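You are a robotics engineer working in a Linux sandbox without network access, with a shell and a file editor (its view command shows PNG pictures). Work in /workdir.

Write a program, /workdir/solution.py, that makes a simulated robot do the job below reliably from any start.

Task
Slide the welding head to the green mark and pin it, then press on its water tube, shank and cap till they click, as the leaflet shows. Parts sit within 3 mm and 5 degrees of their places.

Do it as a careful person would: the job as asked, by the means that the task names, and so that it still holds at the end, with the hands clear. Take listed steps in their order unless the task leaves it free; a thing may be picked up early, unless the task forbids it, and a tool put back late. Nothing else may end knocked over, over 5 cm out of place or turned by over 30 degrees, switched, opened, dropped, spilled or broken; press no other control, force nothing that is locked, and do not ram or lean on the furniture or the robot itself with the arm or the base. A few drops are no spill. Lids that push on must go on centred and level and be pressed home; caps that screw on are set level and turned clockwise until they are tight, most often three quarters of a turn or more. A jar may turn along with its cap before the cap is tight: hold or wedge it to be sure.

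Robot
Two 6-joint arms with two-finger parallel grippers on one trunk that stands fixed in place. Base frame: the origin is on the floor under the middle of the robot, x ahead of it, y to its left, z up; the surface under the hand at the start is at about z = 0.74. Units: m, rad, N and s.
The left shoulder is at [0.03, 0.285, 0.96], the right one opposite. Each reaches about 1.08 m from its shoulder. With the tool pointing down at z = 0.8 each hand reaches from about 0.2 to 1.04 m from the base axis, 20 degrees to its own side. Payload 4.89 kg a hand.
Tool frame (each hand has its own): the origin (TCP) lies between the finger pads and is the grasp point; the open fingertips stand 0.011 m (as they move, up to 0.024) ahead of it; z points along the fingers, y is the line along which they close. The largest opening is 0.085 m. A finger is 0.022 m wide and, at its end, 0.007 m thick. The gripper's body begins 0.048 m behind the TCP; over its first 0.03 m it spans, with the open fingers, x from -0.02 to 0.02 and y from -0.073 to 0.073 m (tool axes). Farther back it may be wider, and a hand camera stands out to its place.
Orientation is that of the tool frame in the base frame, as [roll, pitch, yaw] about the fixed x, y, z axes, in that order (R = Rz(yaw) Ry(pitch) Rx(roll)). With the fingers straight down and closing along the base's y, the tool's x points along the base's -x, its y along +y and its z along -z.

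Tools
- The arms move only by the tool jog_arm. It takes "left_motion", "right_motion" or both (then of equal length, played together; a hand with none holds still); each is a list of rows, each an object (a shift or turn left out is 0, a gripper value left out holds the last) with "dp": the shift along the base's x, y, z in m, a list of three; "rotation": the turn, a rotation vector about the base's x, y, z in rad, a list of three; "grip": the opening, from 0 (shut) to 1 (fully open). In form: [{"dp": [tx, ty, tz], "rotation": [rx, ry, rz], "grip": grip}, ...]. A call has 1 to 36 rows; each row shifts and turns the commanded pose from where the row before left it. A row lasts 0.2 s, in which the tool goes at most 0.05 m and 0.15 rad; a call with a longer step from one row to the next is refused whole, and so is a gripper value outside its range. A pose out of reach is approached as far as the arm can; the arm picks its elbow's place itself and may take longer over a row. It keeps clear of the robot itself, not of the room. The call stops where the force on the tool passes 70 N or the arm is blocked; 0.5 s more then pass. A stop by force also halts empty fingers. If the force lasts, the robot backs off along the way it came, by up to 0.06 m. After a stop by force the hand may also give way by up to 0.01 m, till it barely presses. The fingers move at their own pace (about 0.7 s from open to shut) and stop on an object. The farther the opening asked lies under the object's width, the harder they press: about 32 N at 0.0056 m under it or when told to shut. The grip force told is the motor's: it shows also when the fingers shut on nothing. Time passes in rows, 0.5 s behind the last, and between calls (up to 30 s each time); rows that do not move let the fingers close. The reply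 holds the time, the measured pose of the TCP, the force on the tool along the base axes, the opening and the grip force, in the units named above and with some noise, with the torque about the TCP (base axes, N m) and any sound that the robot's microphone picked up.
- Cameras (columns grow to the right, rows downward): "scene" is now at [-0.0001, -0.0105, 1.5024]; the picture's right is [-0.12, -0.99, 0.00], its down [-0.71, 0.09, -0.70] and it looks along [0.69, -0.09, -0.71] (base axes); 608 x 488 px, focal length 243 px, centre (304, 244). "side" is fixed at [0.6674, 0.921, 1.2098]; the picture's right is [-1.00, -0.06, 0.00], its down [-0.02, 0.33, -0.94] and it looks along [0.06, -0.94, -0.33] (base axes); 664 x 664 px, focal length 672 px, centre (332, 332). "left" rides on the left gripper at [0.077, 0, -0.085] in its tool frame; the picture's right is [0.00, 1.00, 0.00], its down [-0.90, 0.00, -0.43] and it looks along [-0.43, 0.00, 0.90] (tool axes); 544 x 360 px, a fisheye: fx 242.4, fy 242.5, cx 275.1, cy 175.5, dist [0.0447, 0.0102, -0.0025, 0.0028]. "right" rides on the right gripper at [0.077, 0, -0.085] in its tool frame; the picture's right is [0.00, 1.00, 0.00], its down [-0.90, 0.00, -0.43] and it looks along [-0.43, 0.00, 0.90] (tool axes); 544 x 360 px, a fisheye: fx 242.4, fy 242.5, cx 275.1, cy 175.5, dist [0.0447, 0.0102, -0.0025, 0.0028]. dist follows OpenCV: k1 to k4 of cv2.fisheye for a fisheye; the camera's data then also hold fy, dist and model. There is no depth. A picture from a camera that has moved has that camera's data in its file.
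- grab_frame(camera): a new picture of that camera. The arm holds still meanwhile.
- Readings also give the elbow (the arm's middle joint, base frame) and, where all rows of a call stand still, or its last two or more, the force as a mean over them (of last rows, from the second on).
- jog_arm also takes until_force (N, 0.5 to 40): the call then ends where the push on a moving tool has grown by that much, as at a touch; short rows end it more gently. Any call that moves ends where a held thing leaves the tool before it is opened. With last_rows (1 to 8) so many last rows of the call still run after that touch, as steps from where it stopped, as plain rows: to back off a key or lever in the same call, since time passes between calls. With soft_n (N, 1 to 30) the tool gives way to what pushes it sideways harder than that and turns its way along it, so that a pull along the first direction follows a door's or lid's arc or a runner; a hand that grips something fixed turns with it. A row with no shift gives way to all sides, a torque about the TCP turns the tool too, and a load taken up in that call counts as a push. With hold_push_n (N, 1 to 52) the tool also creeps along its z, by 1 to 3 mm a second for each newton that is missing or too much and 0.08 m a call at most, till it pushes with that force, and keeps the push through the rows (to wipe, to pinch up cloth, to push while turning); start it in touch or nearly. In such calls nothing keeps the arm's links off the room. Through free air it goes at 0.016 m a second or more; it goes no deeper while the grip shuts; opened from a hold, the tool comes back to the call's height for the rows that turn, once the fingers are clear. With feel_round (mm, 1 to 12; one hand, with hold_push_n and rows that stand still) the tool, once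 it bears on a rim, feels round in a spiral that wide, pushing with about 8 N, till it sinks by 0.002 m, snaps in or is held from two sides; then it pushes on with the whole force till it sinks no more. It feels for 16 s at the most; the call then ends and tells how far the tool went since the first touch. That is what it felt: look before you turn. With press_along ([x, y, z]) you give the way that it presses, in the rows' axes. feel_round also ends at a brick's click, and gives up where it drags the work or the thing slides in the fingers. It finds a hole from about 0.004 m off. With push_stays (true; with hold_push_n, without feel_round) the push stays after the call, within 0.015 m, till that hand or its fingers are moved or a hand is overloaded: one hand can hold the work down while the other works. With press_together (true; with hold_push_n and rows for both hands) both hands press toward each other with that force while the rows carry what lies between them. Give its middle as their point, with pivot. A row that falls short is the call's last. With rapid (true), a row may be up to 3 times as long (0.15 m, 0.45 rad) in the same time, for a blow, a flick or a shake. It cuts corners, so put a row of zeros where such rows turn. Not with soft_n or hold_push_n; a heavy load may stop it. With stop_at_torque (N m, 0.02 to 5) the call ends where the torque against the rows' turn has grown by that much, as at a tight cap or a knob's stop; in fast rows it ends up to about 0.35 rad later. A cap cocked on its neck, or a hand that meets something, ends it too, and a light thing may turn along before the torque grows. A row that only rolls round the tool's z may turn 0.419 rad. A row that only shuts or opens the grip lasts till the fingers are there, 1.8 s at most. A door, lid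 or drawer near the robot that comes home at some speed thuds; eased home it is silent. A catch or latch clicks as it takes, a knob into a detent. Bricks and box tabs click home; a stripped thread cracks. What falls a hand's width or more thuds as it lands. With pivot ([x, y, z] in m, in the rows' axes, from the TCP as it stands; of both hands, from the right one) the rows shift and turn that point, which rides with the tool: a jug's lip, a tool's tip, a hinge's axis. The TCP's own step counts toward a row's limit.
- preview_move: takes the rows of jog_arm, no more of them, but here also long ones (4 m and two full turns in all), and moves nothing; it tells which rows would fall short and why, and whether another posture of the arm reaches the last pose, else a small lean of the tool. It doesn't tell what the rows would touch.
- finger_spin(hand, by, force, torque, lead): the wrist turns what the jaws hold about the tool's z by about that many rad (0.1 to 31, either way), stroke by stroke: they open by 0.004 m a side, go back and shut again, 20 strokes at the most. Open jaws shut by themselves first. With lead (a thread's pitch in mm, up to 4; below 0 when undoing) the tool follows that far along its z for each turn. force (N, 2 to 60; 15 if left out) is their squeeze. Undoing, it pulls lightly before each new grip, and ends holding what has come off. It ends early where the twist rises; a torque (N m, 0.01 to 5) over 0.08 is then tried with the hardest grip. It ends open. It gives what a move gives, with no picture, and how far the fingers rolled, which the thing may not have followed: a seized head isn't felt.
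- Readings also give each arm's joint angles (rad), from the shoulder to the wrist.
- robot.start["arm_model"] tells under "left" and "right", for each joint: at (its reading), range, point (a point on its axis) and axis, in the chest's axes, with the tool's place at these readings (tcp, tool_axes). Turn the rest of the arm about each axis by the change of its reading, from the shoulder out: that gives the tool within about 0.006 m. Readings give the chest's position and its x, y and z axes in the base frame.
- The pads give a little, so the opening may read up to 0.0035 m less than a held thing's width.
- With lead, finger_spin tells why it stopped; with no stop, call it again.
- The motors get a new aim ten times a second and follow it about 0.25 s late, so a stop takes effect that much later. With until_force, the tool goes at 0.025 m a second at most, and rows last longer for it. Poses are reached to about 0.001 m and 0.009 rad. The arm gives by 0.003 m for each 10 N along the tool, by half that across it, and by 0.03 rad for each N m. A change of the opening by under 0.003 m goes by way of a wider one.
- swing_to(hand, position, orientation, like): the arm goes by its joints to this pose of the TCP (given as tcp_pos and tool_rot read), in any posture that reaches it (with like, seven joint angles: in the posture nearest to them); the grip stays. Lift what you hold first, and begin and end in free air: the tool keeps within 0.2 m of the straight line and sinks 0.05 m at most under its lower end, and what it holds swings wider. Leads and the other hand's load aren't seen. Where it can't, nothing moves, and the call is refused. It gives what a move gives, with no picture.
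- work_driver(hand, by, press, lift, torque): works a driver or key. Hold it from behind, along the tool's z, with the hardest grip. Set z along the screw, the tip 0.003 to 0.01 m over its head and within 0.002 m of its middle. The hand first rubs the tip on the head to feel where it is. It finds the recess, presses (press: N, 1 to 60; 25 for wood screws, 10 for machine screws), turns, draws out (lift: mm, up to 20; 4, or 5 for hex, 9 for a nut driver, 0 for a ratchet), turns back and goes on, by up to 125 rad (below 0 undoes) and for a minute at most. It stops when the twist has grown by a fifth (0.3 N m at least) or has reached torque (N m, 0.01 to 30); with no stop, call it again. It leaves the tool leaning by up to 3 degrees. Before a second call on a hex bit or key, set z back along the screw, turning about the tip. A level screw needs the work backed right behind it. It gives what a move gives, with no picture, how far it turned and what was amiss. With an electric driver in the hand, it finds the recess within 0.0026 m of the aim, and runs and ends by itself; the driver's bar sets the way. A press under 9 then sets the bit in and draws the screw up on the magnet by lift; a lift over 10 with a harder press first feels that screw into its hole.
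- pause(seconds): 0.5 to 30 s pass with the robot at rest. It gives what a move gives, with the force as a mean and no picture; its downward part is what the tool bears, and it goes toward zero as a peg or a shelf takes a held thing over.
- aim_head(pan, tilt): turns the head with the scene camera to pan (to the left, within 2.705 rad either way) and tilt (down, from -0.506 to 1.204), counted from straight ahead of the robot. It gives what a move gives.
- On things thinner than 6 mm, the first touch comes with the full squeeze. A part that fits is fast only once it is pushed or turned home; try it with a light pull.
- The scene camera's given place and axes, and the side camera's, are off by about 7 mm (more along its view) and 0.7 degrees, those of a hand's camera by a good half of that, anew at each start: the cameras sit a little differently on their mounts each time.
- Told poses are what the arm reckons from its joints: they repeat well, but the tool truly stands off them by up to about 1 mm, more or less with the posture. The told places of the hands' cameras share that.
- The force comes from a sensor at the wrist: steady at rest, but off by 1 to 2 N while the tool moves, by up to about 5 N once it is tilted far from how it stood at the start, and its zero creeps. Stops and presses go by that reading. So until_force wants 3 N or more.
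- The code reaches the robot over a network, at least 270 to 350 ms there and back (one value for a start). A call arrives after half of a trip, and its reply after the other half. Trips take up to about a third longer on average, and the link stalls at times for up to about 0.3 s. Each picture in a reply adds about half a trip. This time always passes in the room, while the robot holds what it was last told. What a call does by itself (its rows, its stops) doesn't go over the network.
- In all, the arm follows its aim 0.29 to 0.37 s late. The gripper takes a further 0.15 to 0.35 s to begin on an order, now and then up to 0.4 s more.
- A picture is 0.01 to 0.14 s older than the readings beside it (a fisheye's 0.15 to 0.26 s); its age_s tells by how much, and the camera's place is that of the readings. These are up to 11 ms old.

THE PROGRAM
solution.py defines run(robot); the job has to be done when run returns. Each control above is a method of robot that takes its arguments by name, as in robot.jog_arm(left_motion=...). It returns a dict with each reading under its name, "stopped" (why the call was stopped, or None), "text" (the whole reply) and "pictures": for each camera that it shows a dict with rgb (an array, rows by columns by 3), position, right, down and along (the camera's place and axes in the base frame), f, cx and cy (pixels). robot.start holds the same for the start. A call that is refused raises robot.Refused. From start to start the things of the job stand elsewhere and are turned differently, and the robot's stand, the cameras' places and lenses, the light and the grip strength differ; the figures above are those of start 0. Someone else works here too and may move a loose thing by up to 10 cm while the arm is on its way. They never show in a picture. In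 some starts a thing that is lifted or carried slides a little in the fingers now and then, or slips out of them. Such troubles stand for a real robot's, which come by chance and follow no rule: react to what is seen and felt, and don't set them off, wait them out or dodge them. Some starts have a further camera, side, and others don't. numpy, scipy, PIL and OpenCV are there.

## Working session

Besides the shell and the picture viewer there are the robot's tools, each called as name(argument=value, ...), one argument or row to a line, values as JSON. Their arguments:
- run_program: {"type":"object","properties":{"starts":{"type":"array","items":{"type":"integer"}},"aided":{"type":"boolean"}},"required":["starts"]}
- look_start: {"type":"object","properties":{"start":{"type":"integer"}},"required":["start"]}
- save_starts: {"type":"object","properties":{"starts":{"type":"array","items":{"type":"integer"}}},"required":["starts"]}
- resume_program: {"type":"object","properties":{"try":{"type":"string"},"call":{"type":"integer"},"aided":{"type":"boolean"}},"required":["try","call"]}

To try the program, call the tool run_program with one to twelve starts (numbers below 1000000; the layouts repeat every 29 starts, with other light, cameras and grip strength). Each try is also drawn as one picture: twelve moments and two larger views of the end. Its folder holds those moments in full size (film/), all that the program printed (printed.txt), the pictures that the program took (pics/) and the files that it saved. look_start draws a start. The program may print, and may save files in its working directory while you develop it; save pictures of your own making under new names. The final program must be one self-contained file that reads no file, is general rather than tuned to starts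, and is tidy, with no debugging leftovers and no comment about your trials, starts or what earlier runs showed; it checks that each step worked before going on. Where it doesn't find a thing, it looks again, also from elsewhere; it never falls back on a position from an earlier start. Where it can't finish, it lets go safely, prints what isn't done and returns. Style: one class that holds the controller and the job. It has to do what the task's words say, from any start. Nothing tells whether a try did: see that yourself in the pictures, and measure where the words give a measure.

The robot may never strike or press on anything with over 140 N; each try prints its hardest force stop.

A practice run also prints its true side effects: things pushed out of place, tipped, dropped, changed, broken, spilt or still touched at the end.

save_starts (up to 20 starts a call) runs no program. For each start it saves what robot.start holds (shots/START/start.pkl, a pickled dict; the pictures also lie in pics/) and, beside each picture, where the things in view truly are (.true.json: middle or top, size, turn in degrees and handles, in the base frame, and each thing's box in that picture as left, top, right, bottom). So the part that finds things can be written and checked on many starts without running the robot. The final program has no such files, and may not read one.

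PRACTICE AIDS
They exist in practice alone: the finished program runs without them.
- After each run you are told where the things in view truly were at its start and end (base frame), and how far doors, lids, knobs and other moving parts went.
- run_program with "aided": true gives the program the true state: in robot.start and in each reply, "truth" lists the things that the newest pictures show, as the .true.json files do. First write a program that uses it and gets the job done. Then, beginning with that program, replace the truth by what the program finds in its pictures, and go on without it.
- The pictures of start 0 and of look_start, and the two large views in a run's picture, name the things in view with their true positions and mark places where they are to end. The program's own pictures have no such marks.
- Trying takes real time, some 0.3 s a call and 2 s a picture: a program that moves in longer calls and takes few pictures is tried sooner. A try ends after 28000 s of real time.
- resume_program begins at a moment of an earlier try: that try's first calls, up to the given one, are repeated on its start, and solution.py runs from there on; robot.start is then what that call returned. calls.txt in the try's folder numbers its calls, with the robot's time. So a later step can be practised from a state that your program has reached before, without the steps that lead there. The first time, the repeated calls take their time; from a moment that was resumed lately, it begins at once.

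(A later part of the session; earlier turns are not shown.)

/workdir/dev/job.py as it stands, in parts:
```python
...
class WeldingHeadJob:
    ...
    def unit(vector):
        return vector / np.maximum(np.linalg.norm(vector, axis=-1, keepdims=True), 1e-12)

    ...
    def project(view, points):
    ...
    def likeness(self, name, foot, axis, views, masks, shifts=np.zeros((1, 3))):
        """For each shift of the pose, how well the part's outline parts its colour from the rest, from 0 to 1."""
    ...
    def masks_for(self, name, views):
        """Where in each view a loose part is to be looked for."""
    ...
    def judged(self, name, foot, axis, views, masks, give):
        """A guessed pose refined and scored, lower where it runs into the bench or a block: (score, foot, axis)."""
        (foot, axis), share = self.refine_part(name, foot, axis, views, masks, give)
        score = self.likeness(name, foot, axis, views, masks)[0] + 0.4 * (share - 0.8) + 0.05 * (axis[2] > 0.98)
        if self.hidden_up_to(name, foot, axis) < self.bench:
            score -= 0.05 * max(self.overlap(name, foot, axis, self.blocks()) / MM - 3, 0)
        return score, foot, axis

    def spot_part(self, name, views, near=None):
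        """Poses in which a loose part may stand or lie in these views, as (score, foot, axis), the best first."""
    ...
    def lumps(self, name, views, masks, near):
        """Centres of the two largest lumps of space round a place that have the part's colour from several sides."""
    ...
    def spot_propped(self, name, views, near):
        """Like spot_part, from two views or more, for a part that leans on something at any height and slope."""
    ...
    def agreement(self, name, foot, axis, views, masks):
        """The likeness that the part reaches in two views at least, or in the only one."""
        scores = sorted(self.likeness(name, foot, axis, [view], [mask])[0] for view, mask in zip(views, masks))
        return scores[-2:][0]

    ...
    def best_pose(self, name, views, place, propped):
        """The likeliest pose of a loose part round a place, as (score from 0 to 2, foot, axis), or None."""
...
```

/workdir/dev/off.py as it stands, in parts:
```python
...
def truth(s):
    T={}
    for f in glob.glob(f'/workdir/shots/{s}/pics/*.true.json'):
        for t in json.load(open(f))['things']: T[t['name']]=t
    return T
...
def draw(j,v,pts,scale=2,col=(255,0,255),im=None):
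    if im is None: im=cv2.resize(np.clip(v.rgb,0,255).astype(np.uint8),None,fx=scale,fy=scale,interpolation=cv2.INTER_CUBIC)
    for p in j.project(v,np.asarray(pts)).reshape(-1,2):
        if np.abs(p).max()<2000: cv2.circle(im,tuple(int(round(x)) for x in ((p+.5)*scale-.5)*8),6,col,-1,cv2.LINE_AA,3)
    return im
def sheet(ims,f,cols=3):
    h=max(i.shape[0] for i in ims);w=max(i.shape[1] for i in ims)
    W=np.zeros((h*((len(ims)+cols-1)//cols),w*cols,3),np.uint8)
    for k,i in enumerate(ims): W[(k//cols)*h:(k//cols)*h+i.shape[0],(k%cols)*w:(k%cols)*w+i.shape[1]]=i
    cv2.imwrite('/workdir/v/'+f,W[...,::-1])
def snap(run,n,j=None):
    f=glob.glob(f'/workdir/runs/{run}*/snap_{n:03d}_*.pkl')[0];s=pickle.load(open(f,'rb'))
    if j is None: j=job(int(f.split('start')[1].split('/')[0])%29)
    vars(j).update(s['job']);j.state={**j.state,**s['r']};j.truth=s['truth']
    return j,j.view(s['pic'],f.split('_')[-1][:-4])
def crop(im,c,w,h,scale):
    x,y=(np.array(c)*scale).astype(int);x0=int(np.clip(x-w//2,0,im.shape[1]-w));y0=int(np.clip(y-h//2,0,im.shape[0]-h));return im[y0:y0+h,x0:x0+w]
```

```bash
cd /workdir; sed -n 1130,1460p dev/job.py
```

```text
                break
        return True

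    def locate(self, name):
        """Finds a loose part: where it was last seen, else anywhere on the bench."""
        if name in self.loose and (self.on_seat(name, *self.loose[name])
                                   or self.confirm(name, self.middle(name, *self.loose[name]))):
            return True
        tried = []
        for (lean, least), place in product(((5, 0.6), (-25, 0.45)), self.search_places()):
            view = self.overview(place, lean)
            for score, foot, axis in self.spot_part(name, [view]) if view is not None else []:
                point = self.middle(name, foot, axis)
                if score > least and all(np.linalg.norm(point - other) > 0.05 for other in tried):
                    tried.append(point)
                    if self.confirm(name, point):
                        return True
        return False

    # ---------------------------------------------------------------- sliding the head

    def park_left(self):
        pose = self.pose("left")
        height = max(pose[2], self.bench + 0.36)
        self.move(self.raised(pose, height - pose[2]), np.array([0.42, 0.5, height, 0, 0]), hand="left", step=0.045)

    def watch_carriage(self):
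        """Measures the carriage from the side of the slide that the left hand leaves free."""
        self.keep_off = [(self.place(self.slide, [0, 150, 500]), np.eye(3), np.array([0.13, 0.13, 0.33]), True)]
        target, seen = self.on_head([0, 10, 83]), False
        for heading, lean in ((40, 10), (20, 20), (65, 5), (90, 10)):
            view = self.look_at(target, self.slide[3] + heading * DEG, lean * DEG, 0.3)
            seen = view is not None and self.measure_slide(view)
            if view is not None and not seen:
                expected, view.screws = self.offset, {}
                self.guess_offset([view])
                seen = self.measure_slide(view)
                self.offset = self.offset if seen else expected
            if seen:
                break
        self.keep_off = []
        self.require(seen, "the welding head could not be seen")

    def slide_head(self, mark):
        """Takes the head by its knob to the mark."""
        self.watch_carriage()
        for _ in range(4):
            if abs(self.offset - mark) < 0.001:
                break
            knob = np.r_[self.on_head([0, 125, 144]), self.slide[3], 0]
            self.move(self.raised(knob, 0.12), self.raised(knob, 0.035), hand="left", opening=0.05)
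            if not self.move(knob, hand="left", step=0.004, until_force=8):
                self.set_opening(0, "left")
                for lag in (0.0006, 0, 0) if 0.018 < self.opening("left") < 0.03 else ():
                    way = mark - self.offset + lag * np.sign(mark - self.offset)
                    start = self.pose("left")
                    self.move(start + np.r_[way * self.turn(self.slide[3])[:, 1], 0, 0], hand="left", step=0.004,
                              until_force=20)
                    self.offset += (self.pose("left") - start)[:3] @ self.turn(self.slide[3])[:, 1]
                    if not self.measure_slide(self.take()) or abs(self.offset - mark) < 0.0005:
                        break
                self.set_opening(0.05, "left")
            self.move(self.raised(self.pose("left"), 0.14), hand="left")
            if not self.measure_slide(self.take()):
                self.watch_carriage()
        self.park_left()
        self.require(abs(self.offset - mark) < 0.002, "the welding head would not go to the mark")

    # ---------------------------------------------------------------- planning a grip

    def seat(self, name):
        return self.on_head(self.PARTS[name].seat)

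    def held_part(self):
        tcp, axes = self.tool("right")
        return tcp + axes @ self.held[1], axes @ self.held[2]

    @staticmethod
    def upright_lean(axis):
        """The hand's lean at which a part held with this axis (tool frame) stands upright."""
        return np.arctan2(-axis[0], -axis[2])

    def holding(self, foot_in_tool, foot, heading, lean):
        """The hand's pose that brings a held part's foot to a point."""
        return np.r_[foot - self.attitude(heading, lean) @ foot_in_tool, heading, lean]

    def fitting_grip(self, name, foot, axis, heading, lean, height):
        """The grip with the fingertips across the part at this height."""
        width, axes = self.PARTS[name].width * MM, self.attitude(heading, lean)
        crossing, along = foot + axis * height * MM, axis @ axes
        edge = np.clip(0.015 * np.tan(self.upright_lean(along)), -0.008, 0.008)
        if lean < -DEG:
            floor = min(self.support(crossing), foot[2]) + 0.0007
            edge = min(edge, (crossing[2] - floor) / np.sin(-lean) - 0.011)
        tcp = crossing - axes @ [edge, 0, self.tip_reach(width)]
        return SimpleNamespace(pose=np.r_[tcp, heading, lean], width=width, span=width, height=height, direct=True)

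    def lifting_grip(self, name, foot, axis, heading, lean, height, aside, depth):
        """The grip on a point of the part's axis, across it, askew or from end to end; None if it is too shallow."""
        part, axes = self.PARTS[name], self.attitude(heading, lean)
        skew = abs(axis @ axes[:, 1])
        width = (part.outline[-1][0] if skew > 0.9 else part.width) * MM
        span = width if skew > 0.9 else (width + 0.022 * skew) / np.sqrt(1 - skew ** 2)
        point = foot + axis * height * MM
        room = point[2] - min(self.support(point), point[2] - part.width / 2 * MM) - 0.0005
        depth = min(depth, (room + aside * np.sin(lean) - 0.011 * abs(np.sin(lean))) / np.cos(lean))
        tcp = point - axes @ [aside, 0, self.tip_reach(width) - depth]
        wider = [(foot + axis * level * MM - tcp) @ axes for level, radius, _ in part.outline if radius > width / MM / 1.9]
        if depth < 0.001 or any(abs(x) < 0.014 and z < self.tip_reach(width) + 0.005 for x, _, z in wider):
            return None
        return SimpleNamespace(pose=np.r_[tcp, heading, lean], width=width, span=span, height=height, direct=False)

    def in_hand(self, name, grip, tcp, axes):
        """How a loose part will lie between the pads of a hand at this place once they have squared it up."""
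        foot, axis = self.loose[name]
        along = axis @ axes
        along = self.unit(along * ([0, 1, 0] if abs(along[1]) > 0.9 else [1, 0, 1]))
        return (foot + axis * grip.height * MM - tcp) @ axes * [1, 0, 1] - along * grip.height * MM, along

    def room_over(self, pose, opening, solids):
        """The least gap on the way straight down to a pose."""
        if self.arm_spheres(pose) is None:
            return -np.inf
        poses = [self.within_reach(self.raised(pose, height)) for height in (0, 0.025, 0.06)]
        return self.clearance(poses, self.hand_spheres(opening), solids)

    @staticmethod
    def cheapest(options, extra_cost):
        """Of options (cost, ...), the one whose cost and extra cost are least: (sum, option), or None."""
        best = (np.inf, None)
        for option in sorted(options, key=lambda entry: entry[0]):
            if option[0] >= best[0]:
                break
            best = min(best, (option[0] + extra_cost(*option[1:]), option), key=lambda entry: entry[0])
        return best if best[1] is not None else None

    @staticmethod
    def tightness(gap, enough):
        return np.inf if gap < 0.0007 else 0.01 / min(gap, enough) - 0.01 / enough

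    def plan_fitting(self, name, foot_in_tool, lean):
        """The best heading for fitting a part held so: (cost, heading), or None."""
        solids = self.slide_solids() + [solid for solid in self.obstacles(but=name)[len(self.SOLIDS):]
                                        if name == "pin" or np.linalg.norm((solid[0] - self.seat(name))[:2]) > 0.01]
        opening, best = (self.PARTS[name].width + 10) * MM, 45 if name == "pin" else 0

        def extra_cost(heading):
            pose = self.holding(foot_in_tool, self.seat(name), heading, lean)
            return self.tightness(self.room_over(pose, opening, solids), 0.006)

        plan = self.cheapest([(abs(turn - best) / 60, self.slide[3] + turn * DEG) for turn in range(-40, 111, 5)],
                             extra_cost)
        return plan and (plan[0], plan[1][1])

    def fitting_grips(self, name, foot, axis):
        """Grips that the part could be fitted from, as (cost, maker, its further arguments)."""
        ahead, tilt = self.bearing(foot), np.arccos(np.clip(axis[2], -1, 1))
        azimuth = np.arctan2(axis[1], axis[0])
        if np.sin(tilt) < 0.1:
            stances = [(turn * DEG, np.pi * (axis[2] < 0)) for turn in range(-140, 141, 10)]
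        else:
            stances = [(self.wrap(azimuth - ahead), tilt), (self.wrap(azimuth + np.pi - ahead), -tilt)]
        return [(abs(turn) / 2 + abs(lean - (50 if tilt > 1 else 20)) / 20 + 0.4 * rank,
                 self.fitting_grip, (ahead + turn, lean * DEG - slope, height))
                for (turn, slope), lean in product(stances, range(0, 71, 10)) if abs(lean * DEG - slope) < 65 * DEG
                for rank, height in enumerate(self.PARTS[name].grips)]

    def lifting_grips(self, name, foot, axis):
        """Grips that only serve to lay the part down anew, as (cost, maker, its further arguments)."""
        part, ahead, azimuth = self.PARTS[name], self.bearing(foot), np.arctan2(axis[1], axis[0])
        length, options = part.outline[-1][0], []
        for turn in (-90, -45, -20, 0, 20, 45, 90, 135, 160, 180, 200, 225):
            heading = ahead + self.wrap(azimuth + turn * DEG - ahead)
            skew = abs(axis @ self.turn(heading)[:, 1])
            if skew > 0.75 and (skew < 0.98 or length > 75):
                continue
            heights = [length / 2] if skew > 0.75 else part.lifts
            leans = (-45, 45) if axis[2] < -0.9 else range(-60, 46, 15)
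            cost = 3 + abs(heading - ahead) / 2 + 3 * skew
            options += [(cost + abs(lean) / 30 + 0.4 * rank + abs(aside) / 15 + (10 - depth) / 4,
                         self.lifting_grip, (heading, lean * DEG, height, aside * MM, depth * MM))
                        for lean, aside, depth in product(leans, (-9.5, 0, 9.5), (10, 3))
                        for rank, height in enumerate(heights)]
        return options

    def distrust(self, pose):
        """The cost of a pose like those that have failed before."""
        return sum(2 for failed in self.failed_grips if (np.abs(failed - pose) < [0.008] * 3 + [0.25] * 2).all())

    def plan_grip(self, name, choices):
        """The best of these grips on a loose part, or None."""
        solids, fittings = self.obstacles(but=name), {}
        sunk = self.overlap(name, *self.loose[name], solids)

        def extra_cost(maker, arguments, gap):
            grip = maker(name, *self.loose[name], *arguments)
            if grip is None or grip.span + 2 * gap > self.FULL_OPENING:
                return np.inf
            cost = self.distrust(grip.pose)
            tcp, axes = grip.pose[:3], self.attitude(*grip.pose[3:])
            foot, axis = self.in_hand(name, grip, tcp, axes)
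            if not grip.direct:
                cost += 2 * max(self.overlap(name, tcp + axes @ foot, axes @ axis, solids) - sunk, 0) / MM
            else:
                key = round(self.upright_lean(axis) / DEG / 5), grip.height
                if key not in fittings:
                    fittings[key] = self.plan_fitting(name, foot, self.upright_lean(axis))
                if fittings[key] is None:
                    return np.inf
                cost += fittings[key][0]
            return cost + self.tightness(self.room_over(grip.pose, grip.span + 2 * gap, solids), 0.01)

        plan = self.cheapest([(cost + more, maker, arguments, gap) for cost, maker, arguments in choices
                              for gap, more in ((0.01, 0), (0.006, 0.5), (0.0035, 1.5))], extra_cost)
        if plan is None:
            return None
        _, maker, arguments, gap = plan[1]
        grip = maker(name, *self.loose[name], *arguments)
        grip.opening, grip.cost = grip.span + 2 * gap, plan[0]
        grip.follow = lambda: maker(name, *self.loose[name], *arguments)
        return grip

    def plan_drag(self, name):
        """How the shut fingertips could draw a part toward the open bench: (cost, pose, shift), or None."""
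        part, (foot, axis), solids = self.PARTS[name], self.loose[name], self.obstacles(but=name)
        length, ahead, azimuth = part.outline[-1][0], self.bearing(foot), np.arctan2(axis[1], axis[0])
        tops = [foot + (axis * height + UP * part.width / 2) * MM for height in part.lifts]
        if abs(axis[2]) > 0.7:
            tops = [foot + axis * length * MM * (axis[2] > 0)]
        away = (self.middle(name, foot, axis) - self.place(self.slide, [-130, -170, 0])) * [1, 1, 0]
        sunk, options = self.overlap(name, foot, axis, solids), []
        for turn, way in product(np.arange(0, 360, 45) * DEG, (0.05, 0.025)):
            shift = way * self.turn(azimuth + turn)[:, 0]
            gain = np.linalg.norm(away) - np.linalg.norm(away + shift)
            if gain < 0 or any(self.overlap(name, foot + shift * share, axis, solids) > sunk + 0.008
                               for share in (0.5, 1)):
                continue
            for top, quarter, lean in product(tops, range(4), np.arange(-45, 46, 15) * DEG):
                heading = ahead + self.wrap(azimuth + quarter * np.pi / 2 - ahead)
                pose = self.holding([0.011 * np.sign(lean), 0, self.tip_reach(0)], top, heading, lean)
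                cost = 12 - 50 * gain + 2 * abs(np.sin(turn)) + abs(lean) + abs(heading - ahead) / 2
                options.append((cost + self.distrust(pose), pose, np.r_[shift, 0, 0]))
        plan = self.cheapest(options, lambda pose, shift: self.tightness(
            min(self.room_over(pose + shift * share, 0, solids) for share in (0, 0.5, 1)), 0.005))
        return plan and (plan[0], *plan[1][1:])

    # ---------------------------------------------------------------- picking and setting down

    def over(self, pose):
        return self.within_reach(self.raised(pose, max(self.bench + self.CLUTTER + 0.035 - pose[2], 0.07)))

    def drag(self, name, pose, shift):
        """Bears lightly on a loose part with the shut fingertips and draws it along."""
        self.failed_grips.append(pose)
        if not self.travel(self.over(pose), 0.0):
            return
        if self.descend(self.raised(pose, 0.012), 0.005, 6) and not self.descend(self.raised(pose, -0.012), 0.002, 3):
            pressed = self.raised(self.pose(), -0.0015)
            self.move(pressed, pressed + shift, step=0.004, until_force=15)
            self.loose[name] = self.loose[name][0] + (self.pose() - pressed)[:3], self.loose[name][1]
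        self.move(self.over(self.pose()), step=0.015)

    def follow_part(self, name, grip, limit):
        """Moves the planned grip along with the part by a new picture; tells whether the part is still there."""
        if self.on_seat(name, *self.loose[name]):
            return True
        views = [self.take()]
        masks = [self.open_to_view(views[0], name)]
        (foot, axis), _ = self.refine_part(name, *self.loose[name], views, masks, give=0.2)
        shift = self.middle(name, foot, axis) - self.middle(name, *self.loose[name])
        if self.agreement(name, foot, axis, views, masks) < 0.35 or np.linalg.norm(shift) > limit:
            return False
        self.loose[name] = foot, axis
        grip.pose = (grip.follow() or grip).pose
        return True

    def pick(self, name, grip):
        """Takes a loose part and lifts it; tells whether it is in the hand."""
        above = self.over(grip.pose)
        self.failed_grips.append(grip.pose)
        if not self.travel(above, grip.opening) or not self.follow_part(name, grip, 0.005):
            return False
        if self.descend(self.raised(grip.pose, 0.004), 0.005, 6) and self.follow_part(name, grip, 0.004):
            self.move(grip.pose, step=0.001, until_force=5)
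            self.set_opening(0)
            if abs(self.opening() - grip.width) < 0.0035:
                self.failed_grips.pop()
                self.held = name, *self.in_hand(name, grip, *self.tool("right"))
                self.move(self.raised(self.pose(), 0.025), step=0.006)
                return self.still_held()
            self.set_opening(max(self.opening() + 0.008, grip.opening))
        self.move(above, step=0.015)
        return False

    def still_held(self):
        """Tells whether a part is in the hand, and notes where to look for one that has slipped out."""
        if self.held and self.opening() < 0.6 * self.PARTS[self.held[0]].width * MM:
            name, (foot, axis) = self.held[0], self.held_part()
            if name == "tube":
                self.tube_points = axis + 0.3 * self.unit(self.seat(name) - self.loose[name][0])
            self.loose[name] = np.r_[foot[:2], self.support(foot)], UP
            self.held = None
        return self.held is not None

    def descend(self, goal, step, force):
        """Moves gently to the goal; tells whether it got there or met something."""
        for _ in range(5):
            before = self.pose()
            if not self.move(goal, step=step, until_force=force):
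                return True
            if np.linalg.norm((self.pose() - before)[:3]) < 0.001 or (self.held and not self.still_held()):
                break
        return False

    def let_go(self):
        """Opens the fingers a little and takes the hand straight up."""
        self.set_opening(self.opening() + 0.011)
        self.held = None
        self.move(self.raised(self.pose(), 0.03), step=0.008)
        self.move(self.within_reach(self.raised(self.pose(), 0.05)), step=0.02)

    def set_down(self):
        """Stands or lays the held part on a free piece of the bench, so that it can be taken anew."""
        name, foot_in_tool, axis_in_tool = self.held
        solids, stances, options = self.obstacles(), [(self.pose()[4], 90)], []
        if abs(axis_in_tool[1]) < 0.9:
            stances = [(self.wrap(self.upright_lean(axis_in_tool) - tilt * DEG), abs(tilt))
                       for tilt in (0, 90, -90) if tilt or name in ("shank", "cap")]
        for spot in self.place(self.slide, self.grid(range(-300, 101, 50), range(-350, 101, 50), [0])):
            room = self.distances(spot[None] + 0.01 * UP, solids)[0]
            if room > 0.06 and 0.45 < spot[0] < 0.85:
```

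```bash
cd /workdir; sed -n 1460,1760p dev/job.py; cat dev/hook.py dev/mk.sh dev/sab.py dev/go.sh dev/t16.py dev/off.py
```

```text
            if room > 0.06 and 0.45 < spot[0] < 0.85:
                cost = 0.3 / min(room, 0.14) + np.linalg.norm((spot - self.pose()[:3])[:2])
                options += [(cost + abs(turn) / 200 + tilt / 90, spot, self.bearing(spot) + turn * DEG, lean, tilt)
                            for turn in range(-120, 121, 30) for lean, tilt in stances if abs(lean) < 72 * DEG]

        def lay(spot, heading, lean, tilt):
            axis = self.attitude(heading, lean) @ axis_in_tool
            foot = spot + UP * self.rest_height(name, tilt * DEG) - axis * self.PARTS[name].middle * MM
            self.loose[name] = foot, axis
            return self.holding(foot_in_tool, foot, heading, lean)

        def extra_cost(*option):
            cost = self.tightness(self.room_over(lay(*option), self.opening() + 0.011, solids), 0.02)
            grip = self.plan_grip(name, self.fitting_grips(name, *self.loose[name])) if cost < np.inf else None
            return cost + (6 if grip is None else np.clip(grip.cost - 2, 0, 6))

        plan = self.cheapest(options, extra_cost)
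        pose = plan and lay(*plan[1][1:])
        if plan is None or not self.travel(self.raised(pose, 0.03)):
            pose = self.raised(self.pose(), self.bench - self.pose()[2])
        if self.still_held():
            self.descend(self.raised(pose, -0.01), 0.002, 3)
        if self.still_held():
            self.loose[name] = self.held_part()
            if name == "tube":
                self.tube_points = self.loose[name][1]
            self.let_go()

    # ---------------------------------------------------------------- fitting

    def check_in_hand(self, view):
        """Measures how the part sits between the pads now, taking the plainest change that fits; tells if it could."""
        changes = [(0, (0.7, 0.5, 1.2), 0)]
        changes += [(slid, (4, 0.5, 1.2), 0.05) for slid in (0, 4, 8, 13, 19, -4)]
        changes += [(slid, (4, 1.5, 6), 0.17) for slid in (0, 6, 13)]
        fits = [(*self.fit_in_hand(view, slid, spread), doubt) for slid, spread, doubt in changes]
        foot, axis, share, _ = max(fits, key=lambda fit: fit[2] - fit[3])
        if share > 0.5:
            self.held = self.held[0], foot, axis
        return share > 0.5

    def aim_part(self):
        """Brings the held part over its seat by way of a last look beside the slide; tells whether it got there."""
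        name = self.held[0]
        part = self.PARTS[name]
        for looked in (False, True):
            lean = self.upright_lean(self.held[2])
            plan = self.plan_fitting(name, self.held[1], lean)
            if plan is None:
                return False
            height = max(part.entry * MM + 0.02, 0 if looked else self.CLUTTER + 0.01)
            point = self.on_head([part.seat[0], part.seat[1] if looked else -95, height / MM])
            arrived = self.travel(self.holding(self.held[1], point, plan[1], lean))
            if not self.still_held() or not arrived:
                return False
            if not looked:
                view = self.take()
                self.measure_slide(view)
                if not self.check_in_hand(view):
                    return False
        return True

    def over_seat(self):
        """The held part's foot, from its seat."""
        return self.held_part()[0] - self.seat(self.held[0])

    def line_up(self, aside):
        """Brings the held part just over its mate in steps that average out the arm's scatter."""
        part = self.PARTS[self.held[0]]
        rise = (part.entry - part.seat[2]) * MM + 0.018 - self.over_seat()[2]
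        if rise > 0.003:
            self.move(self.raised(self.pose(), rise), step=0.006)
        for count in range(1, 6):
            shift = (aside - self.over_seat()) * [1, 1, 0] / count - 0.003 * UP
            if self.jog("right", [{"dp": shift.tolist()}], until_force=5):
                break

    def sink(self, depth, step):
        """Goes straight down by so much; tells whether it got there or met something."""
        goal = self.pose()[2] - depth
        for _ in range(5):
            before = self.pose()[2]
            count = int(np.clip(np.ceil((before - goal) / step), 1, 36))
            stopped = self.jog("right", [{"dp": [0, 0, (goal - before) / count]}] * count, until_force=4)
            if not stopped or before - self.pose()[2] < 0.001:
                return not stopped
        return False

    def press(self, force, rows=6, **options):
        self.jog("right", [{}] * rows, hold_push_n=force, press_along=[0, 0, -1], **options)

    def due(self):
        """How many clicks are missing on the parts that were fitted."""
        return sum(self.PARTS[name].clicks for name in self.fitted) - self.clicks

    def settle_in_socket(self):
        """Lets the held shank right itself in the socket, and takes hold of it again."""
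        self.sink(self.over_seat()[2] - 0.003, 0.001)
        self.set_opening(self.opening() + 0.005)
        self.set_opening(0)
        tcp, axes = self.tool("right")
        foot = (self.seat("shank") + 0.001 * UP - tcp) @ axes
        self.held = "shank", np.array([foot[0], self.held[1][1], foot[2]]), UP @ axes

    def reseat_tube(self):
        """Presses the tube home again with the rim of the held shank; tells whether it clicked."""
        self.line_up(0.006 * self.tool("right")[1][:, 1])
        if self.still_held() and not self.sink(0.01, 0.001):
            self.press(self.PARTS["tube"].press)
        self.line_up(np.zeros(3))
        return self.still_held() and self.due() <= 0

    def tap_round(self):
        """Taps the held tube down at points round where it stands, until it clicks."""
        due, centre = self.due(), self.pose()[:3]
        for angle in np.array([0, 180, 60, 240, 120, 300]) * DEG:
            shift = centre + 0.0021 * self.turn(angle)[:, 0] - self.pose()[:3]
            rows = [{"dp": [0, 0, 0.004]}, {}, {"dp": [*shift[:2], 0]}, {}] + [{"dp": [0, 0, -0.0007]}] * 13
            self.jog("right", rows, until_force=6)
            if self.due() < due or not self.still_held():
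                return

    def push_home(self):
        """Lowers the held part, feeling for the way where it catches on a rim; tells whether it went in."""
        name, feels = self.held[0], 0
        self.line_up(np.zeros(3))
        due = self.due()
        for _ in range(9):
            if name == "shank" and self.due() > 0 and self.still_held():
                if self.over_seat()[2] < 0.012:
                    self.settle_in_socket()
                if not self.reseat_tube():
                    break
                due = 0
            if self.over_seat()[2] < 0.008 or self.sink(self.over_seat()[2] - 0.006, 0.002):
                if name == "shank" and self.due() > 0:
                    continue
                if self.still_held():
                    self.sink(0.015, 0.001)
            if not self.still_held():
                break
            if self.due() < due or self.over_seat()[2] < (0.017 if name == "tube" else 0.0065):
                self.press(5 if self.due() < due else self.PARTS[name].press)
                if name == "tube" and self.due() >= due:
                    self.tap_round()
                return name != "tube" or self.due() < due
            feels += 1
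            if feels > 3:
                break
            self.press(8, 5, feel_round=4)
        return False

    def press_top(self, name):
        """Presses a part on its seat with the shut fingertips; returns how far over its seat it is felt, or None."""
        part = self.PARTS[name]
        top = self.seat(name) + UP * part.outline[-1][0] * MM
        tip, hand = np.array([0, 0, self.tip_reach(0)]), self.hand_spheres(0)
        solids, rise = self.slide_solids(), None
        options = [(lean / 10 + abs(turn) / 60, self.holding(tip, top, self.slide[3] + turn * DEG, lean * DEG))
                   for lean in range(0, 36, 5) for turn in range(-30, 91, 15)]
        plan = self.cheapest(options, lambda pose: self.tightness(self.clearance([pose], hand, solids), 0.006))
        if plan is not None and self.travel(self.raised(plan[1][1], 0.03), 0.0):
            pose = self.raised(plan[1][1], part.outline[-2][1] * MM * np.tan(plan[1][1][4]))
            if not self.descend(self.raised(pose, -0.006), 0.001, 4):
                self.press(part.press + 4, 8)
                rise = self.pose()[2] - pose[2]
            self.move(self.raised(self.pose(), 0.05), step=0.01)
        return rise

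    def seen_on_seat(self, name):
        """The pose in which the part shows on its seat, or None."""
        seat, rises, views = self.seat(name), np.arange(-0.002, 0.0151, 0.0005), []
        for heading in (45, -40, 80):
            view = self.look_at(self.middle(name, seat, UP), self.slide[3] + heading * DEG, 25 * DEG, 0.2)
            if view is not None:
                views.append(view)
                scores = self.likeness(name, seat, UP, [view], [view.free], np.outer(rises, UP))
                if scores.max() > 0.5:
                    return seat + UP * rises[scores > scores.max() - 0.02].mean(), UP
        return self.spot_toppled_tube(views) if name == "tube" and views else None

    def spot_toppled_tube(self, views):
        """The pose of the tube where it leans in the socket, or None."""
        masks = [view.free for view in views]
        poses = [(self.seat("tube") + 0.002 * UP - self.turn(heading)[:, 0] * max(tilt - 17, 0) * 0.38 * MM,
                  self.direction(heading, tilt * DEG))
                 for heading in np.arange(0, 360, 6) * DEG for tilt in range(4, 45, 5)]
        guess = max(poses, key=lambda pose: self.likeness("tube", *pose, views, masks)[0])
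        score, foot, axis = self.judged("tube", *guess, views, masks, give=1)
        return (foot, axis) if score > 0.4 and self.on_seat("tube", foot, axis) else None

    def take_part(self, name):
        """Picks a located part up, or drags it to where there is more room; returns the grip that holds it, or None."""
        pose = self.loose[name]
        grip = self.plan_grip(name, self.fitting_grips(name, *pose) + self.lifting_grips(name, *pose))
        drag = None if self.on_seat(name, *pose) or (grip and grip.cost < 10) else self.plan_drag(name)
        self.require(grip or drag, f"there is no room to take the {name}")
        if drag and (grip is None or drag[0] < grip.cost):
            self.drag(name, *drag[1:])
        elif self.pick(name, grip):
            return grip
        return None

    def fit_part(self, name):
        """One go at taking a part to its seat."""
        if not self.locate(name):
            self.secure(name)
            self.require(name in self.fitted or self.on_seat(name, *self.loose[name]), f"the {name} was not found")
            return
        grip, went_in = self.take_part(name), False
        for attempt in range(2 if grip and grip.direct else 0):
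            if not self.aim_part():
                break
            went_in = self.push_home()
            if went_in or not self.still_held():
                self.let_go()
                break
            clear = self.on_head([0, 0, self.PARTS[name].entry + 15])[2] - self.held_part()[0][2]
            self.move(self.raised(self.pose(), clear), step=0.005)
            if not self.still_held():
                break
            if name == "tube" and attempt == 1:
                self.held = name, *self.reverse(*self.held)
        if self.still_held():
            self.set_down()
        elif went_in or np.linalg.norm((self.loose[name][0] - self.seat(name))[:2]) < 0.02:
            self.secure(name)

    def secure(self, name):
        """Checks a part on its seat and presses it from above until it is home; else notes what must come off."""
        self.loose.pop(name, None)
        self.fitted.append(name)
        pose = self.seen_on_seat(name)
        rise = None if pose is None or pose[1] is not UP else pose[0][2] - self.seat(name)[2]
        for presses in range(1 if name == "tube" else 3):
            if rise is not None and (rise > 0.0028 or (self.due() > 0 and not presses)):
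                rise = self.press_top(name)
                pose = None if rise is None else (self.seat(name) + rise * UP, UP)
        if rise is not None and rise <= 0.0028 and self.due() <= 0:
            return
        if name == "cap" and rise is not None:
            self.require(rise <= 0.0028, "the cap sits cocked on the shank")
            name, pose = "shank", (self.seat("shank"), UP)
        self.fitted.remove(name)
        self.loose[name] = pose or (self.on_head([0, -35, 40]), UP)

    # ---------------------------------------------------------------- the job

    @staticmethod
    def require(condition, complaint):
        if not condition:
            raise RuntimeError(complaint)

    def missing(self):
        return [name for name in self.PARTS if name not in self.fitted]

    def fit_parts(self):
        goes = dict.fromkeys(self.PARTS, 0)
        while self.missing():
            name = self.missing()[0]
            goes[name] += 1
            self.require(goes[name] <= 16, f"the {name} would not go home")
            self.fit_part(name)
            bare = "shank" in self.missing() and not self.on_seat("shank", *self.loose.get("shank", (0, 0 * UP)))
            if bare and "tube" in self.fitted and self.due() > 0:
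                self.fitted.remove("tube")
                self.secure("tube")

    def work(self):
        views = self.find_slide()
        mark = self.spot_mark(views)
        self.require(mark is not None, "the green mark was not found")
        self.survey(views)
        self.slide_head(mark)
        self.at_mark = True
        self.fit_parts()

    def stand_clear(self):
        if self.held:
            self.set_down()
        if self.slide is not None:
            self.travel(np.array([0.45, -0.3, self.bench + 0.33, 0, 0]), self.FULL_OPENING)

    def run(self):
        try:
            self.work()
            print("Done: the head is pinned at the mark, and tube, shank and cap have clicked home.")
        except Exception as trouble:
            left = ["head"] * (not self.at_mark) + self.missing()
            print(f"Stopped: {trouble}. Not done: {', '.join(left)}.")
        self.stand_clear()


def run(robot):
    WeldingHeadJob(robot).run()


import pickle, time, traceback
np.set_printoptions(precision=4, suppress=True, linewidth=200)
NAMES = {'pin': 'locking pin', 'tube': 'brass water tube', 'shank': 'copper shank', 'cap': 'copper tip cap', 'head': 'welding head', 'holder': 'grey parts holder', 'leaflet': 'leaflet'}

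LOG = open('log.txt', 'a')


class Dev(WeldingHeadJob):
    n = 0; depth = 0; truth = {}; ncall = 0
    def log(self, *a):
        print('%6.1f c%d' % (self.state['time'], self.ncall), ' ' * self.depth, *a, flush=True, file=LOG)
    def call(self, control, **kw):
        r = super().call(control, **kw)
        self.ncall += 1
        for t in r.get('truth') or []:
            old = self.truth.get(t['name'])
            if old and 'tilt' in t and (np.abs(np.subtract(old['centre'], t['centre'])).max() > 0.003 or abs(old['tilt'] - t['tilt']) > 3) and not (self.held and NAMES[self.held[0]] == t['name']):
                self.log('TRUTH moved', t['name'], old['centre'], '->', t['centre'], t['tilt'], t['yaw'])
            self.truth[t['name']] = t
        extra = [l for l in r['text'].split('\n') if l and not l.startswith(('left_', 'right_', 'chest', 'head', 'time', 'left joints', 'right joints', 'picture', 'camera', 'truth'))]
        extra = [l.split(';')[0].replace('(right hand)', '').replace('the force on the tool changed by as much as was asked', 'TOUCH')[:150] for l in extra]
        if control != 'grab_frame' and (extra or 'hold_push_n' in kw):
            self.log('.', {k: v for k, v in kw.items() if 'motion' not in k and k != 'press_along'}, extra, 'F', self.state['right_force'], 'w', self.opening(), self.rel())
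        if control == 'grab_frame':
            self.n += 1
            keep = {k: v for k, v in vars(self).items() if k not in ('robot', 'state', 'truth')}
            pickle.dump({'pic': r['pictures'][kw['camera']], 'r': {k: v for k, v in self.state.items() if k != 'pictures'}, 'job': keep, 'truth': dict(self.truth)}, open('snap_%03d_%s.pkl' % (self.n, kw['camera']), 'wb'))
            if self.held and self.truth: self.log('pic', self.n, self.heldtruth())
        return r
    def work(self):
        try: super().work() if self.slide is None else self.fit_parts()
        except RuntimeError: raise
        except Exception: print(traceback.format_exc()); raise
    def heldtruth(self):
        t = self.truth.get(NAMES[self.held[0]])
        if not t: return ''
        f, a = self.held_part(); c = f + a * self.PARTS[self.held[0]].outline[-1][0] / 2000
        return 'true-believed %s tilt %d / %.1f' % (((t['centre'] - c) * 1000).round(1), t['tilt'], np.arccos(min(a[2], 1)) / DEG)
    def rel(self):
        return '' if not self.held else 'foot-seat %s' % ((self.held_part()[0] - self.seat(self.held[0])) * 1000).round(1)
    def where(self):
        out = []
        for n, (f, a) in self.loose.items():
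            c = f + a * self.PARTS[n].outline[-1][0] / 2000; t = self.truth.get(NAMES[n])
            out.append('%s %s t%.0f%s' % (n, c.round(3), np.arccos(min(a[2], 1)) / DEG, '' if not t else ' err %s t%d' % (((c - t['centre']) * 1000).round(1), t['tilt'])))
        return ' | '.join(out) + ' holder %s' % self.holder


def _wrap(name, show=None):
    def f(self, *a, **k):
        t = time.process_time(); self.depth += 1
        try: r = getattr(WeldingHeadJob, name)(self, *a, **k)
        finally: self.depth -= 1
        txt = show(self, r, *a) if show else r
        if txt is not False or not show: self.log(name, [x for x in a if isinstance(x, str)], '->', txt, '(pic %d, cpu %.1f)' % (self.n, time.process_time() - t))
        return r
    setattr(Dev, name, f)

_wrap('find_slide', lambda j, r: ([list(v.screws) for v in r], j.slide, round(j.offset, 4), j.mount * 1000, 'leaflet', j.leaflet))
_wrap('spot_mark'); _wrap('survey', lambda j, r, *a: j.where())
_wrap('measure_slide', lambda j, r, v: (r, list(v.screws), j.slide, round(j.offset, 4)))
_wrap('slide_head', lambda j, r, m: j.truth.get('welding head', {}).get('now'))
_wrap('inspect', lambda j, r, *a: (r, j.where()))
_wrap('look_at', lambda j, r, *a: 'NO VIEW %s' % (a,) if r is None else False)
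_wrap('travel', lambda j, r, *a: 'FAILED %s at %s' % (a[0], j.pose()) if not r else False)
_wrap('plan_grip', lambda j, r, *a: False if j.held else None if r is None else '%s head %.0f lean %.0f h %s open %.0f w %.0f cost %.1f' % ('fit' if r.direct else 'LIFT', r.pose[3] / DEG, r.pose[4] / DEG, r.height, r.opening * 1000, r.width * 1000, r.cost))
_wrap('follow_part', lambda j, r, n, g, l: False if r else 'LOST')
_wrap('spot_propped', lambda j, r, *a: [(round(s, 2), round(np.arccos(x[2]) / DEG)) for s, f, x in r[:3]])
_wrap('plan_drag', lambda j, r, n: r and 'cost %.1f head %.0f lean %.0f shift %s' % (r[0], r[1][3] / DEG, r[1][4] / DEG, (r[2][:2] * 1000).round()))
_wrap('drag', lambda j, r, *a: j.pose())
_wrap('tap_round', lambda j, r: j.due())
_wrap('pick', lambda j, r, *a: (r, j.opening(), j.state['right_finger_force'], j.held and j.held[1] * 1000))
_wrap('fit_in_hand', lambda j, r, v, slid, sp: 'd %s lean %.1f share %.2f' % (((r[0] - j.held[1]) * 1000).round(1), (j.upright_lean(r[1]) - j.upright_lean(j.held[2])) / DEG, r[2]) if sp[0] < 1 else False)
_wrap('check_in_hand', lambda j, r, v: (r, j.held[1] * 1000, round(j.upright_lean(j.held[2]) / DEG, 1), j.heldtruth()))
_wrap('aim_part', lambda j, r: (r, j.rel(), (j.pose()[3:] / DEG).round()))
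_wrap('push_home', lambda j, r: (r, j.rel()))
for _n in ('seen_on_seat', 'press_top', 'set_down', 'reseat_tube', 'settle_in_socket'): _wrap(_n)
_wrap('fit_part', lambda j, r, n: n in j.fitted or 'no')


def run(robot):
    j = Dev(robot)
    j.truth = {t['name']: t for t in robot.start.get('truth') or []}
    j.run()


def resumed(robot, run, n):
    import glob
    j = Dev.__new__(Dev); j.robot = robot; j.state = robot.start; j.truth = {}
    vars(j).update(pickle.load(open(glob.glob(f'/workdir/runs/{run}*/snap_{n:03d}_*.pkl')[0], 'rb'))['job'])
    return j


def tell(j, *names):
    r = j.robot.grab_frame(camera='right')
    for t in r.get('truth', []):
        if t['name'] in [NAMES[n] for n in names]: print('     truth', t['name'], t['centre'], t.get('tilt'), t.get('foot_top_z'))
#!/bin/sh
cd /workdir; if [ "$1" = final ]; then cp dev/job.py solution.py; else cat dev/job.py dev/hook.py $1 > solution.py; fi; python3 -m py_compile solution.py && wc -l solution.py


_rng = np.random.default_rng()
_left = {'pin': 1, 'tube': 1, 'shank': 1, 'cap': 2}
_jog = WeldingHeadJob.jog
def _sabotaged(self, hand, rows, **o):
    if hand == 'right' and self.held and not o and len(rows) > 8 and _left[self.held[0]] > 0 and _rng.random() < 0.85:
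        _left[self.held[0]] -= 1
        k = int(_rng.integers(1, len(rows) - 3))
        rows = [dict(r) for r in rows]
        rows[k]['grip'] = (self.opening() + 0.004) / 0.085
        rows[k + 3]['grip'] = 0
        self.log('SABOTAGE', self.held[0], 'row', k, 'of', len(rows))
    return _jog(self, hand, rows, **o)
Dev.jog = _sabotaged
#!/bin/sh
# go.sh run snap [python statements] : build a solution that resumes the job from a snapshot
cd /workdir; printf "\n\ndef run(robot):\n    j = resumed(robot, '$1', $2)\n    $3\n    j.run()\n" > dev/x_go.py; cat $4 dev/x_go.py > dev/x_go2.py; dev/mk.sh dev/x_go2.py
from off import *
j=None;vs=[]
for n in (49,50,51,52,53):
    j,v=snap('026_start28',n,j);vs.append(v)
c=np.array(j.truth['brass water tube']['centre']);t0=time.time()
print([p-c for p in j.lumps('tube',vs,j.masks_for('tube',vs),c+0.03)],time.time()-t0)
s,f,a=j.best_pose('tube',vs,c+0.02,True);print(s,f+a*.034-c,a,time.time()-t0)
j.loose['tube']=(f,a);t0=time.time();d=j.plan_drag('tube');print(d and (d[0],(d[1][:3]-j.slide[:3])*1000,d[1][3:]/DEG,d[2]),time.time()-t0)
for name,r in (('tube',3),('pin',11.5),('cap',7.9),('shank',13)):
  for label,mid,az in (('plate side',(-67-r-0.5,-50,r),90),('plate end',(0,-128-r-0.5,r),0),('rail side',(-38-r-.5,-85,8+r),90),('trough',(0,-79,22+r),0),('far side',(67+r+.5,-60,r),90),('by post',(35,0,39.5+r),90),('by hose',(-33,10,39.5+r),90),('behind post',(67+r+.5,10,r),90),('left of post',(47+r,70,8+r),90)):
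    a=j.direction(j.slide[3]+az*DEG,90*DEG);f=j.place(j.slide,mid)-a*j.PARTS[name].middle*MM
    j.loose={name:(f,a)};j.fitted=list(j.PARTS)[:list(j.PARTS).index(name)];p=(f,a);t0=time.time()
    g=j.plan_grip(name,j.fitting_grips(name,*p)+j.lifting_grips(name,*p));t1=time.time();d=j.plan_drag(name)
    print(name,label,g and (g.direct,(g.pose[3:]/DEG).round(),round(float(g.cost),1)),round(t1-t0),'drag',d and (round(float(d[0]),1),(d[1][3:]/DEG).round(),(d[2][:2]*1000).round()),round(time.time()-t1))
import sys,time,pickle,json,glob,numpy as np,cv2
from types import SimpleNamespace
from job import *
import cam
np.set_printoptions(precision=4,suppress=True,linewidth=160)
def job(s):
    d=pickle.load(open(f'/workdir/shots/{s}/start.pkl','rb'))
    return WeldingHeadJob(SimpleNamespace(start=d))
def truth(s):
    T={}
    for f in glob.glob(f'/workdir/shots/{s}/pics/*.true.json'):
        for t in json.load(open(f))['things']: T[t['name']]=t
    return T
def views(j,run):
    out=[]
    for s in cam.load(run):
        j.state={**j.state,**s['r']}
        out.append(j.view(s['pic'],'right'))
    return out
def draw(j,v,pts,scale=2,col=(255,0,255),im=None):
    if im is None: im=cv2.resize(np.clip(v.rgb,0,255).astype(np.uint8),None,fx=scale,fy=scale,interpolation=cv2.INTER_CUBIC)
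    for p in j.project(v,np.asarray(pts)).reshape(-1,2):
        if np.abs(p).max()<2000: cv2.circle(im,tuple(int(round(x)) for x in ((p+.5)*scale-.5)*8),6,col,-1,cv2.LINE_AA,3)
    return im
def sheet(ims,f,cols=3):
    h=max(i.shape[0] for i in ims);w=max(i.shape[1] for i in ims)
    W=np.zeros((h*((len(ims)+cols-1)//cols),w*cols,3),np.uint8)
    for k,i in enumerate(ims): W[(k//cols)*h:(k//cols)*h+i.shape[0],(k%cols)*w:(k%cols)*w+i.shape[1]]=i
    cv2.imwrite('/workdir/v/'+f,W[...,::-1])
def snap(run,n,j=None):
    f=glob.glob(f'/workdir/runs/{run}*/snap_{n:03d}_*.pkl')[0];s=pickle.load(open(f,'rb'))
    if j is None: j=job(int(f.split('start')[1].split('/')[0])%29)
    vars(j).update(s['job']);j.state={**j.state,**s['r']};j.truth=s['truth']
    return j,j.view(s['pic'],f.split('_')[-1][:-4])
def crop(im,c,w,h,scale):
    x,y=(np.array(c)*scale).astype(int);x0=int(np.clip(x-w//2,0,im.shape[1]-w));y0=int(np.clip(y-h//2,0,im.shape[0]-h));return im[y0:y0+h,x0:x0+w]
```

```bash
cd /workdir/dev; cat > t17.py <<'E'
from off import *
j=None;vs=[]
for n in (49,50,51,52,53):
    j,v=snap('026_start28',n,j);vs.append(v)
c=np.array(j.truth['brass water tube']['centre']);t0=time.time()
ax=j.unit(np.array([-0.33,-0.90,0.27]))
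masks=j.masks_for('tube',vs)
print(j.fitted,j.loose.keys())
L=j.lumps('tube',vs,masks,c+0.02)
print([p-c for p in L])
tf=c-ax*0.034
print('true',j.judged('tube',tf,ax,vs,masks,4),j.agreement('tube',tf,ax,vs,masks))
for s,f,a in j.spot_propped('tube',vs,c+0.02): print(round(s,2),(f+a*.034-c)*1000,a,j.agreement('tube',f,a,vs,masks),[round(float(j.likeness('tube',f,a,[v],[m])[0]),2) for v,m in zip(vs,masks)])
print('part')
for s,f,a in j.spot_part('tube',vs,c+0.02): print(round(s,2),(f+a*.034-c)*1000,a,j.agreement('tube',f,a,vs,masks))
s,f,a=j.best_pose('tube',vs,c+0.02,True)
ims=[]
for v,m in zip(vs,masks):
    im=draw(j,v,[tf+ax*h for h in np.linspace(0,.068,8)],3,(0,255,0))
    im=draw(j,v,[f+a*h for h in np.linspace(0,.068,8)],3,(255,0,255),im)
    im=draw(j,v,L,3,(0,0,255),im)
    mm=cv2.resize((m>0).astype(np.uint8),None,fx=3,fy=3,interpolation=cv2.INTER_NEAREST)
    im[mm==0]=im[mm==0]*0.55
    ims.append(crop(im,j.project(v,c),450,450,3))
sheet(ims,'a.png')
E
python3 t17.py
```

```text
['pin'] dict_keys(['shank', 'cap'])
[array([ 0.0067,  0.016 , -0.0121]), array([-0.0067, -0.0147,  0.0065])]
true (np.float64(0.7029628636994479), array([0.623 , 0.0954, 0.7714]), array([-0.3306, -0.9067,  0.2618])) 0.6966247957113177
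0.59 [ 4.0807  7.8049 -0.0227] [-0.242  -0.6841  0.688 ] 0.6791151032841565 [-0.0, 0.0, 0.86, 0.0, 0.68]
0.59 [ 4.0477  7.5152 -5.4449] [-0.2607 -0.7199  0.6433] 0.6014975028735765 [-0.03, 0.02, 0.82, 0.0, 0.6]
0.46 [  6.7947  15.9329 -12.0658] [0.0111 0.1043 0.9945] 0.9280953654428807 [0.02, 0.0, 0.97, 0.0, 0.93]
part
```

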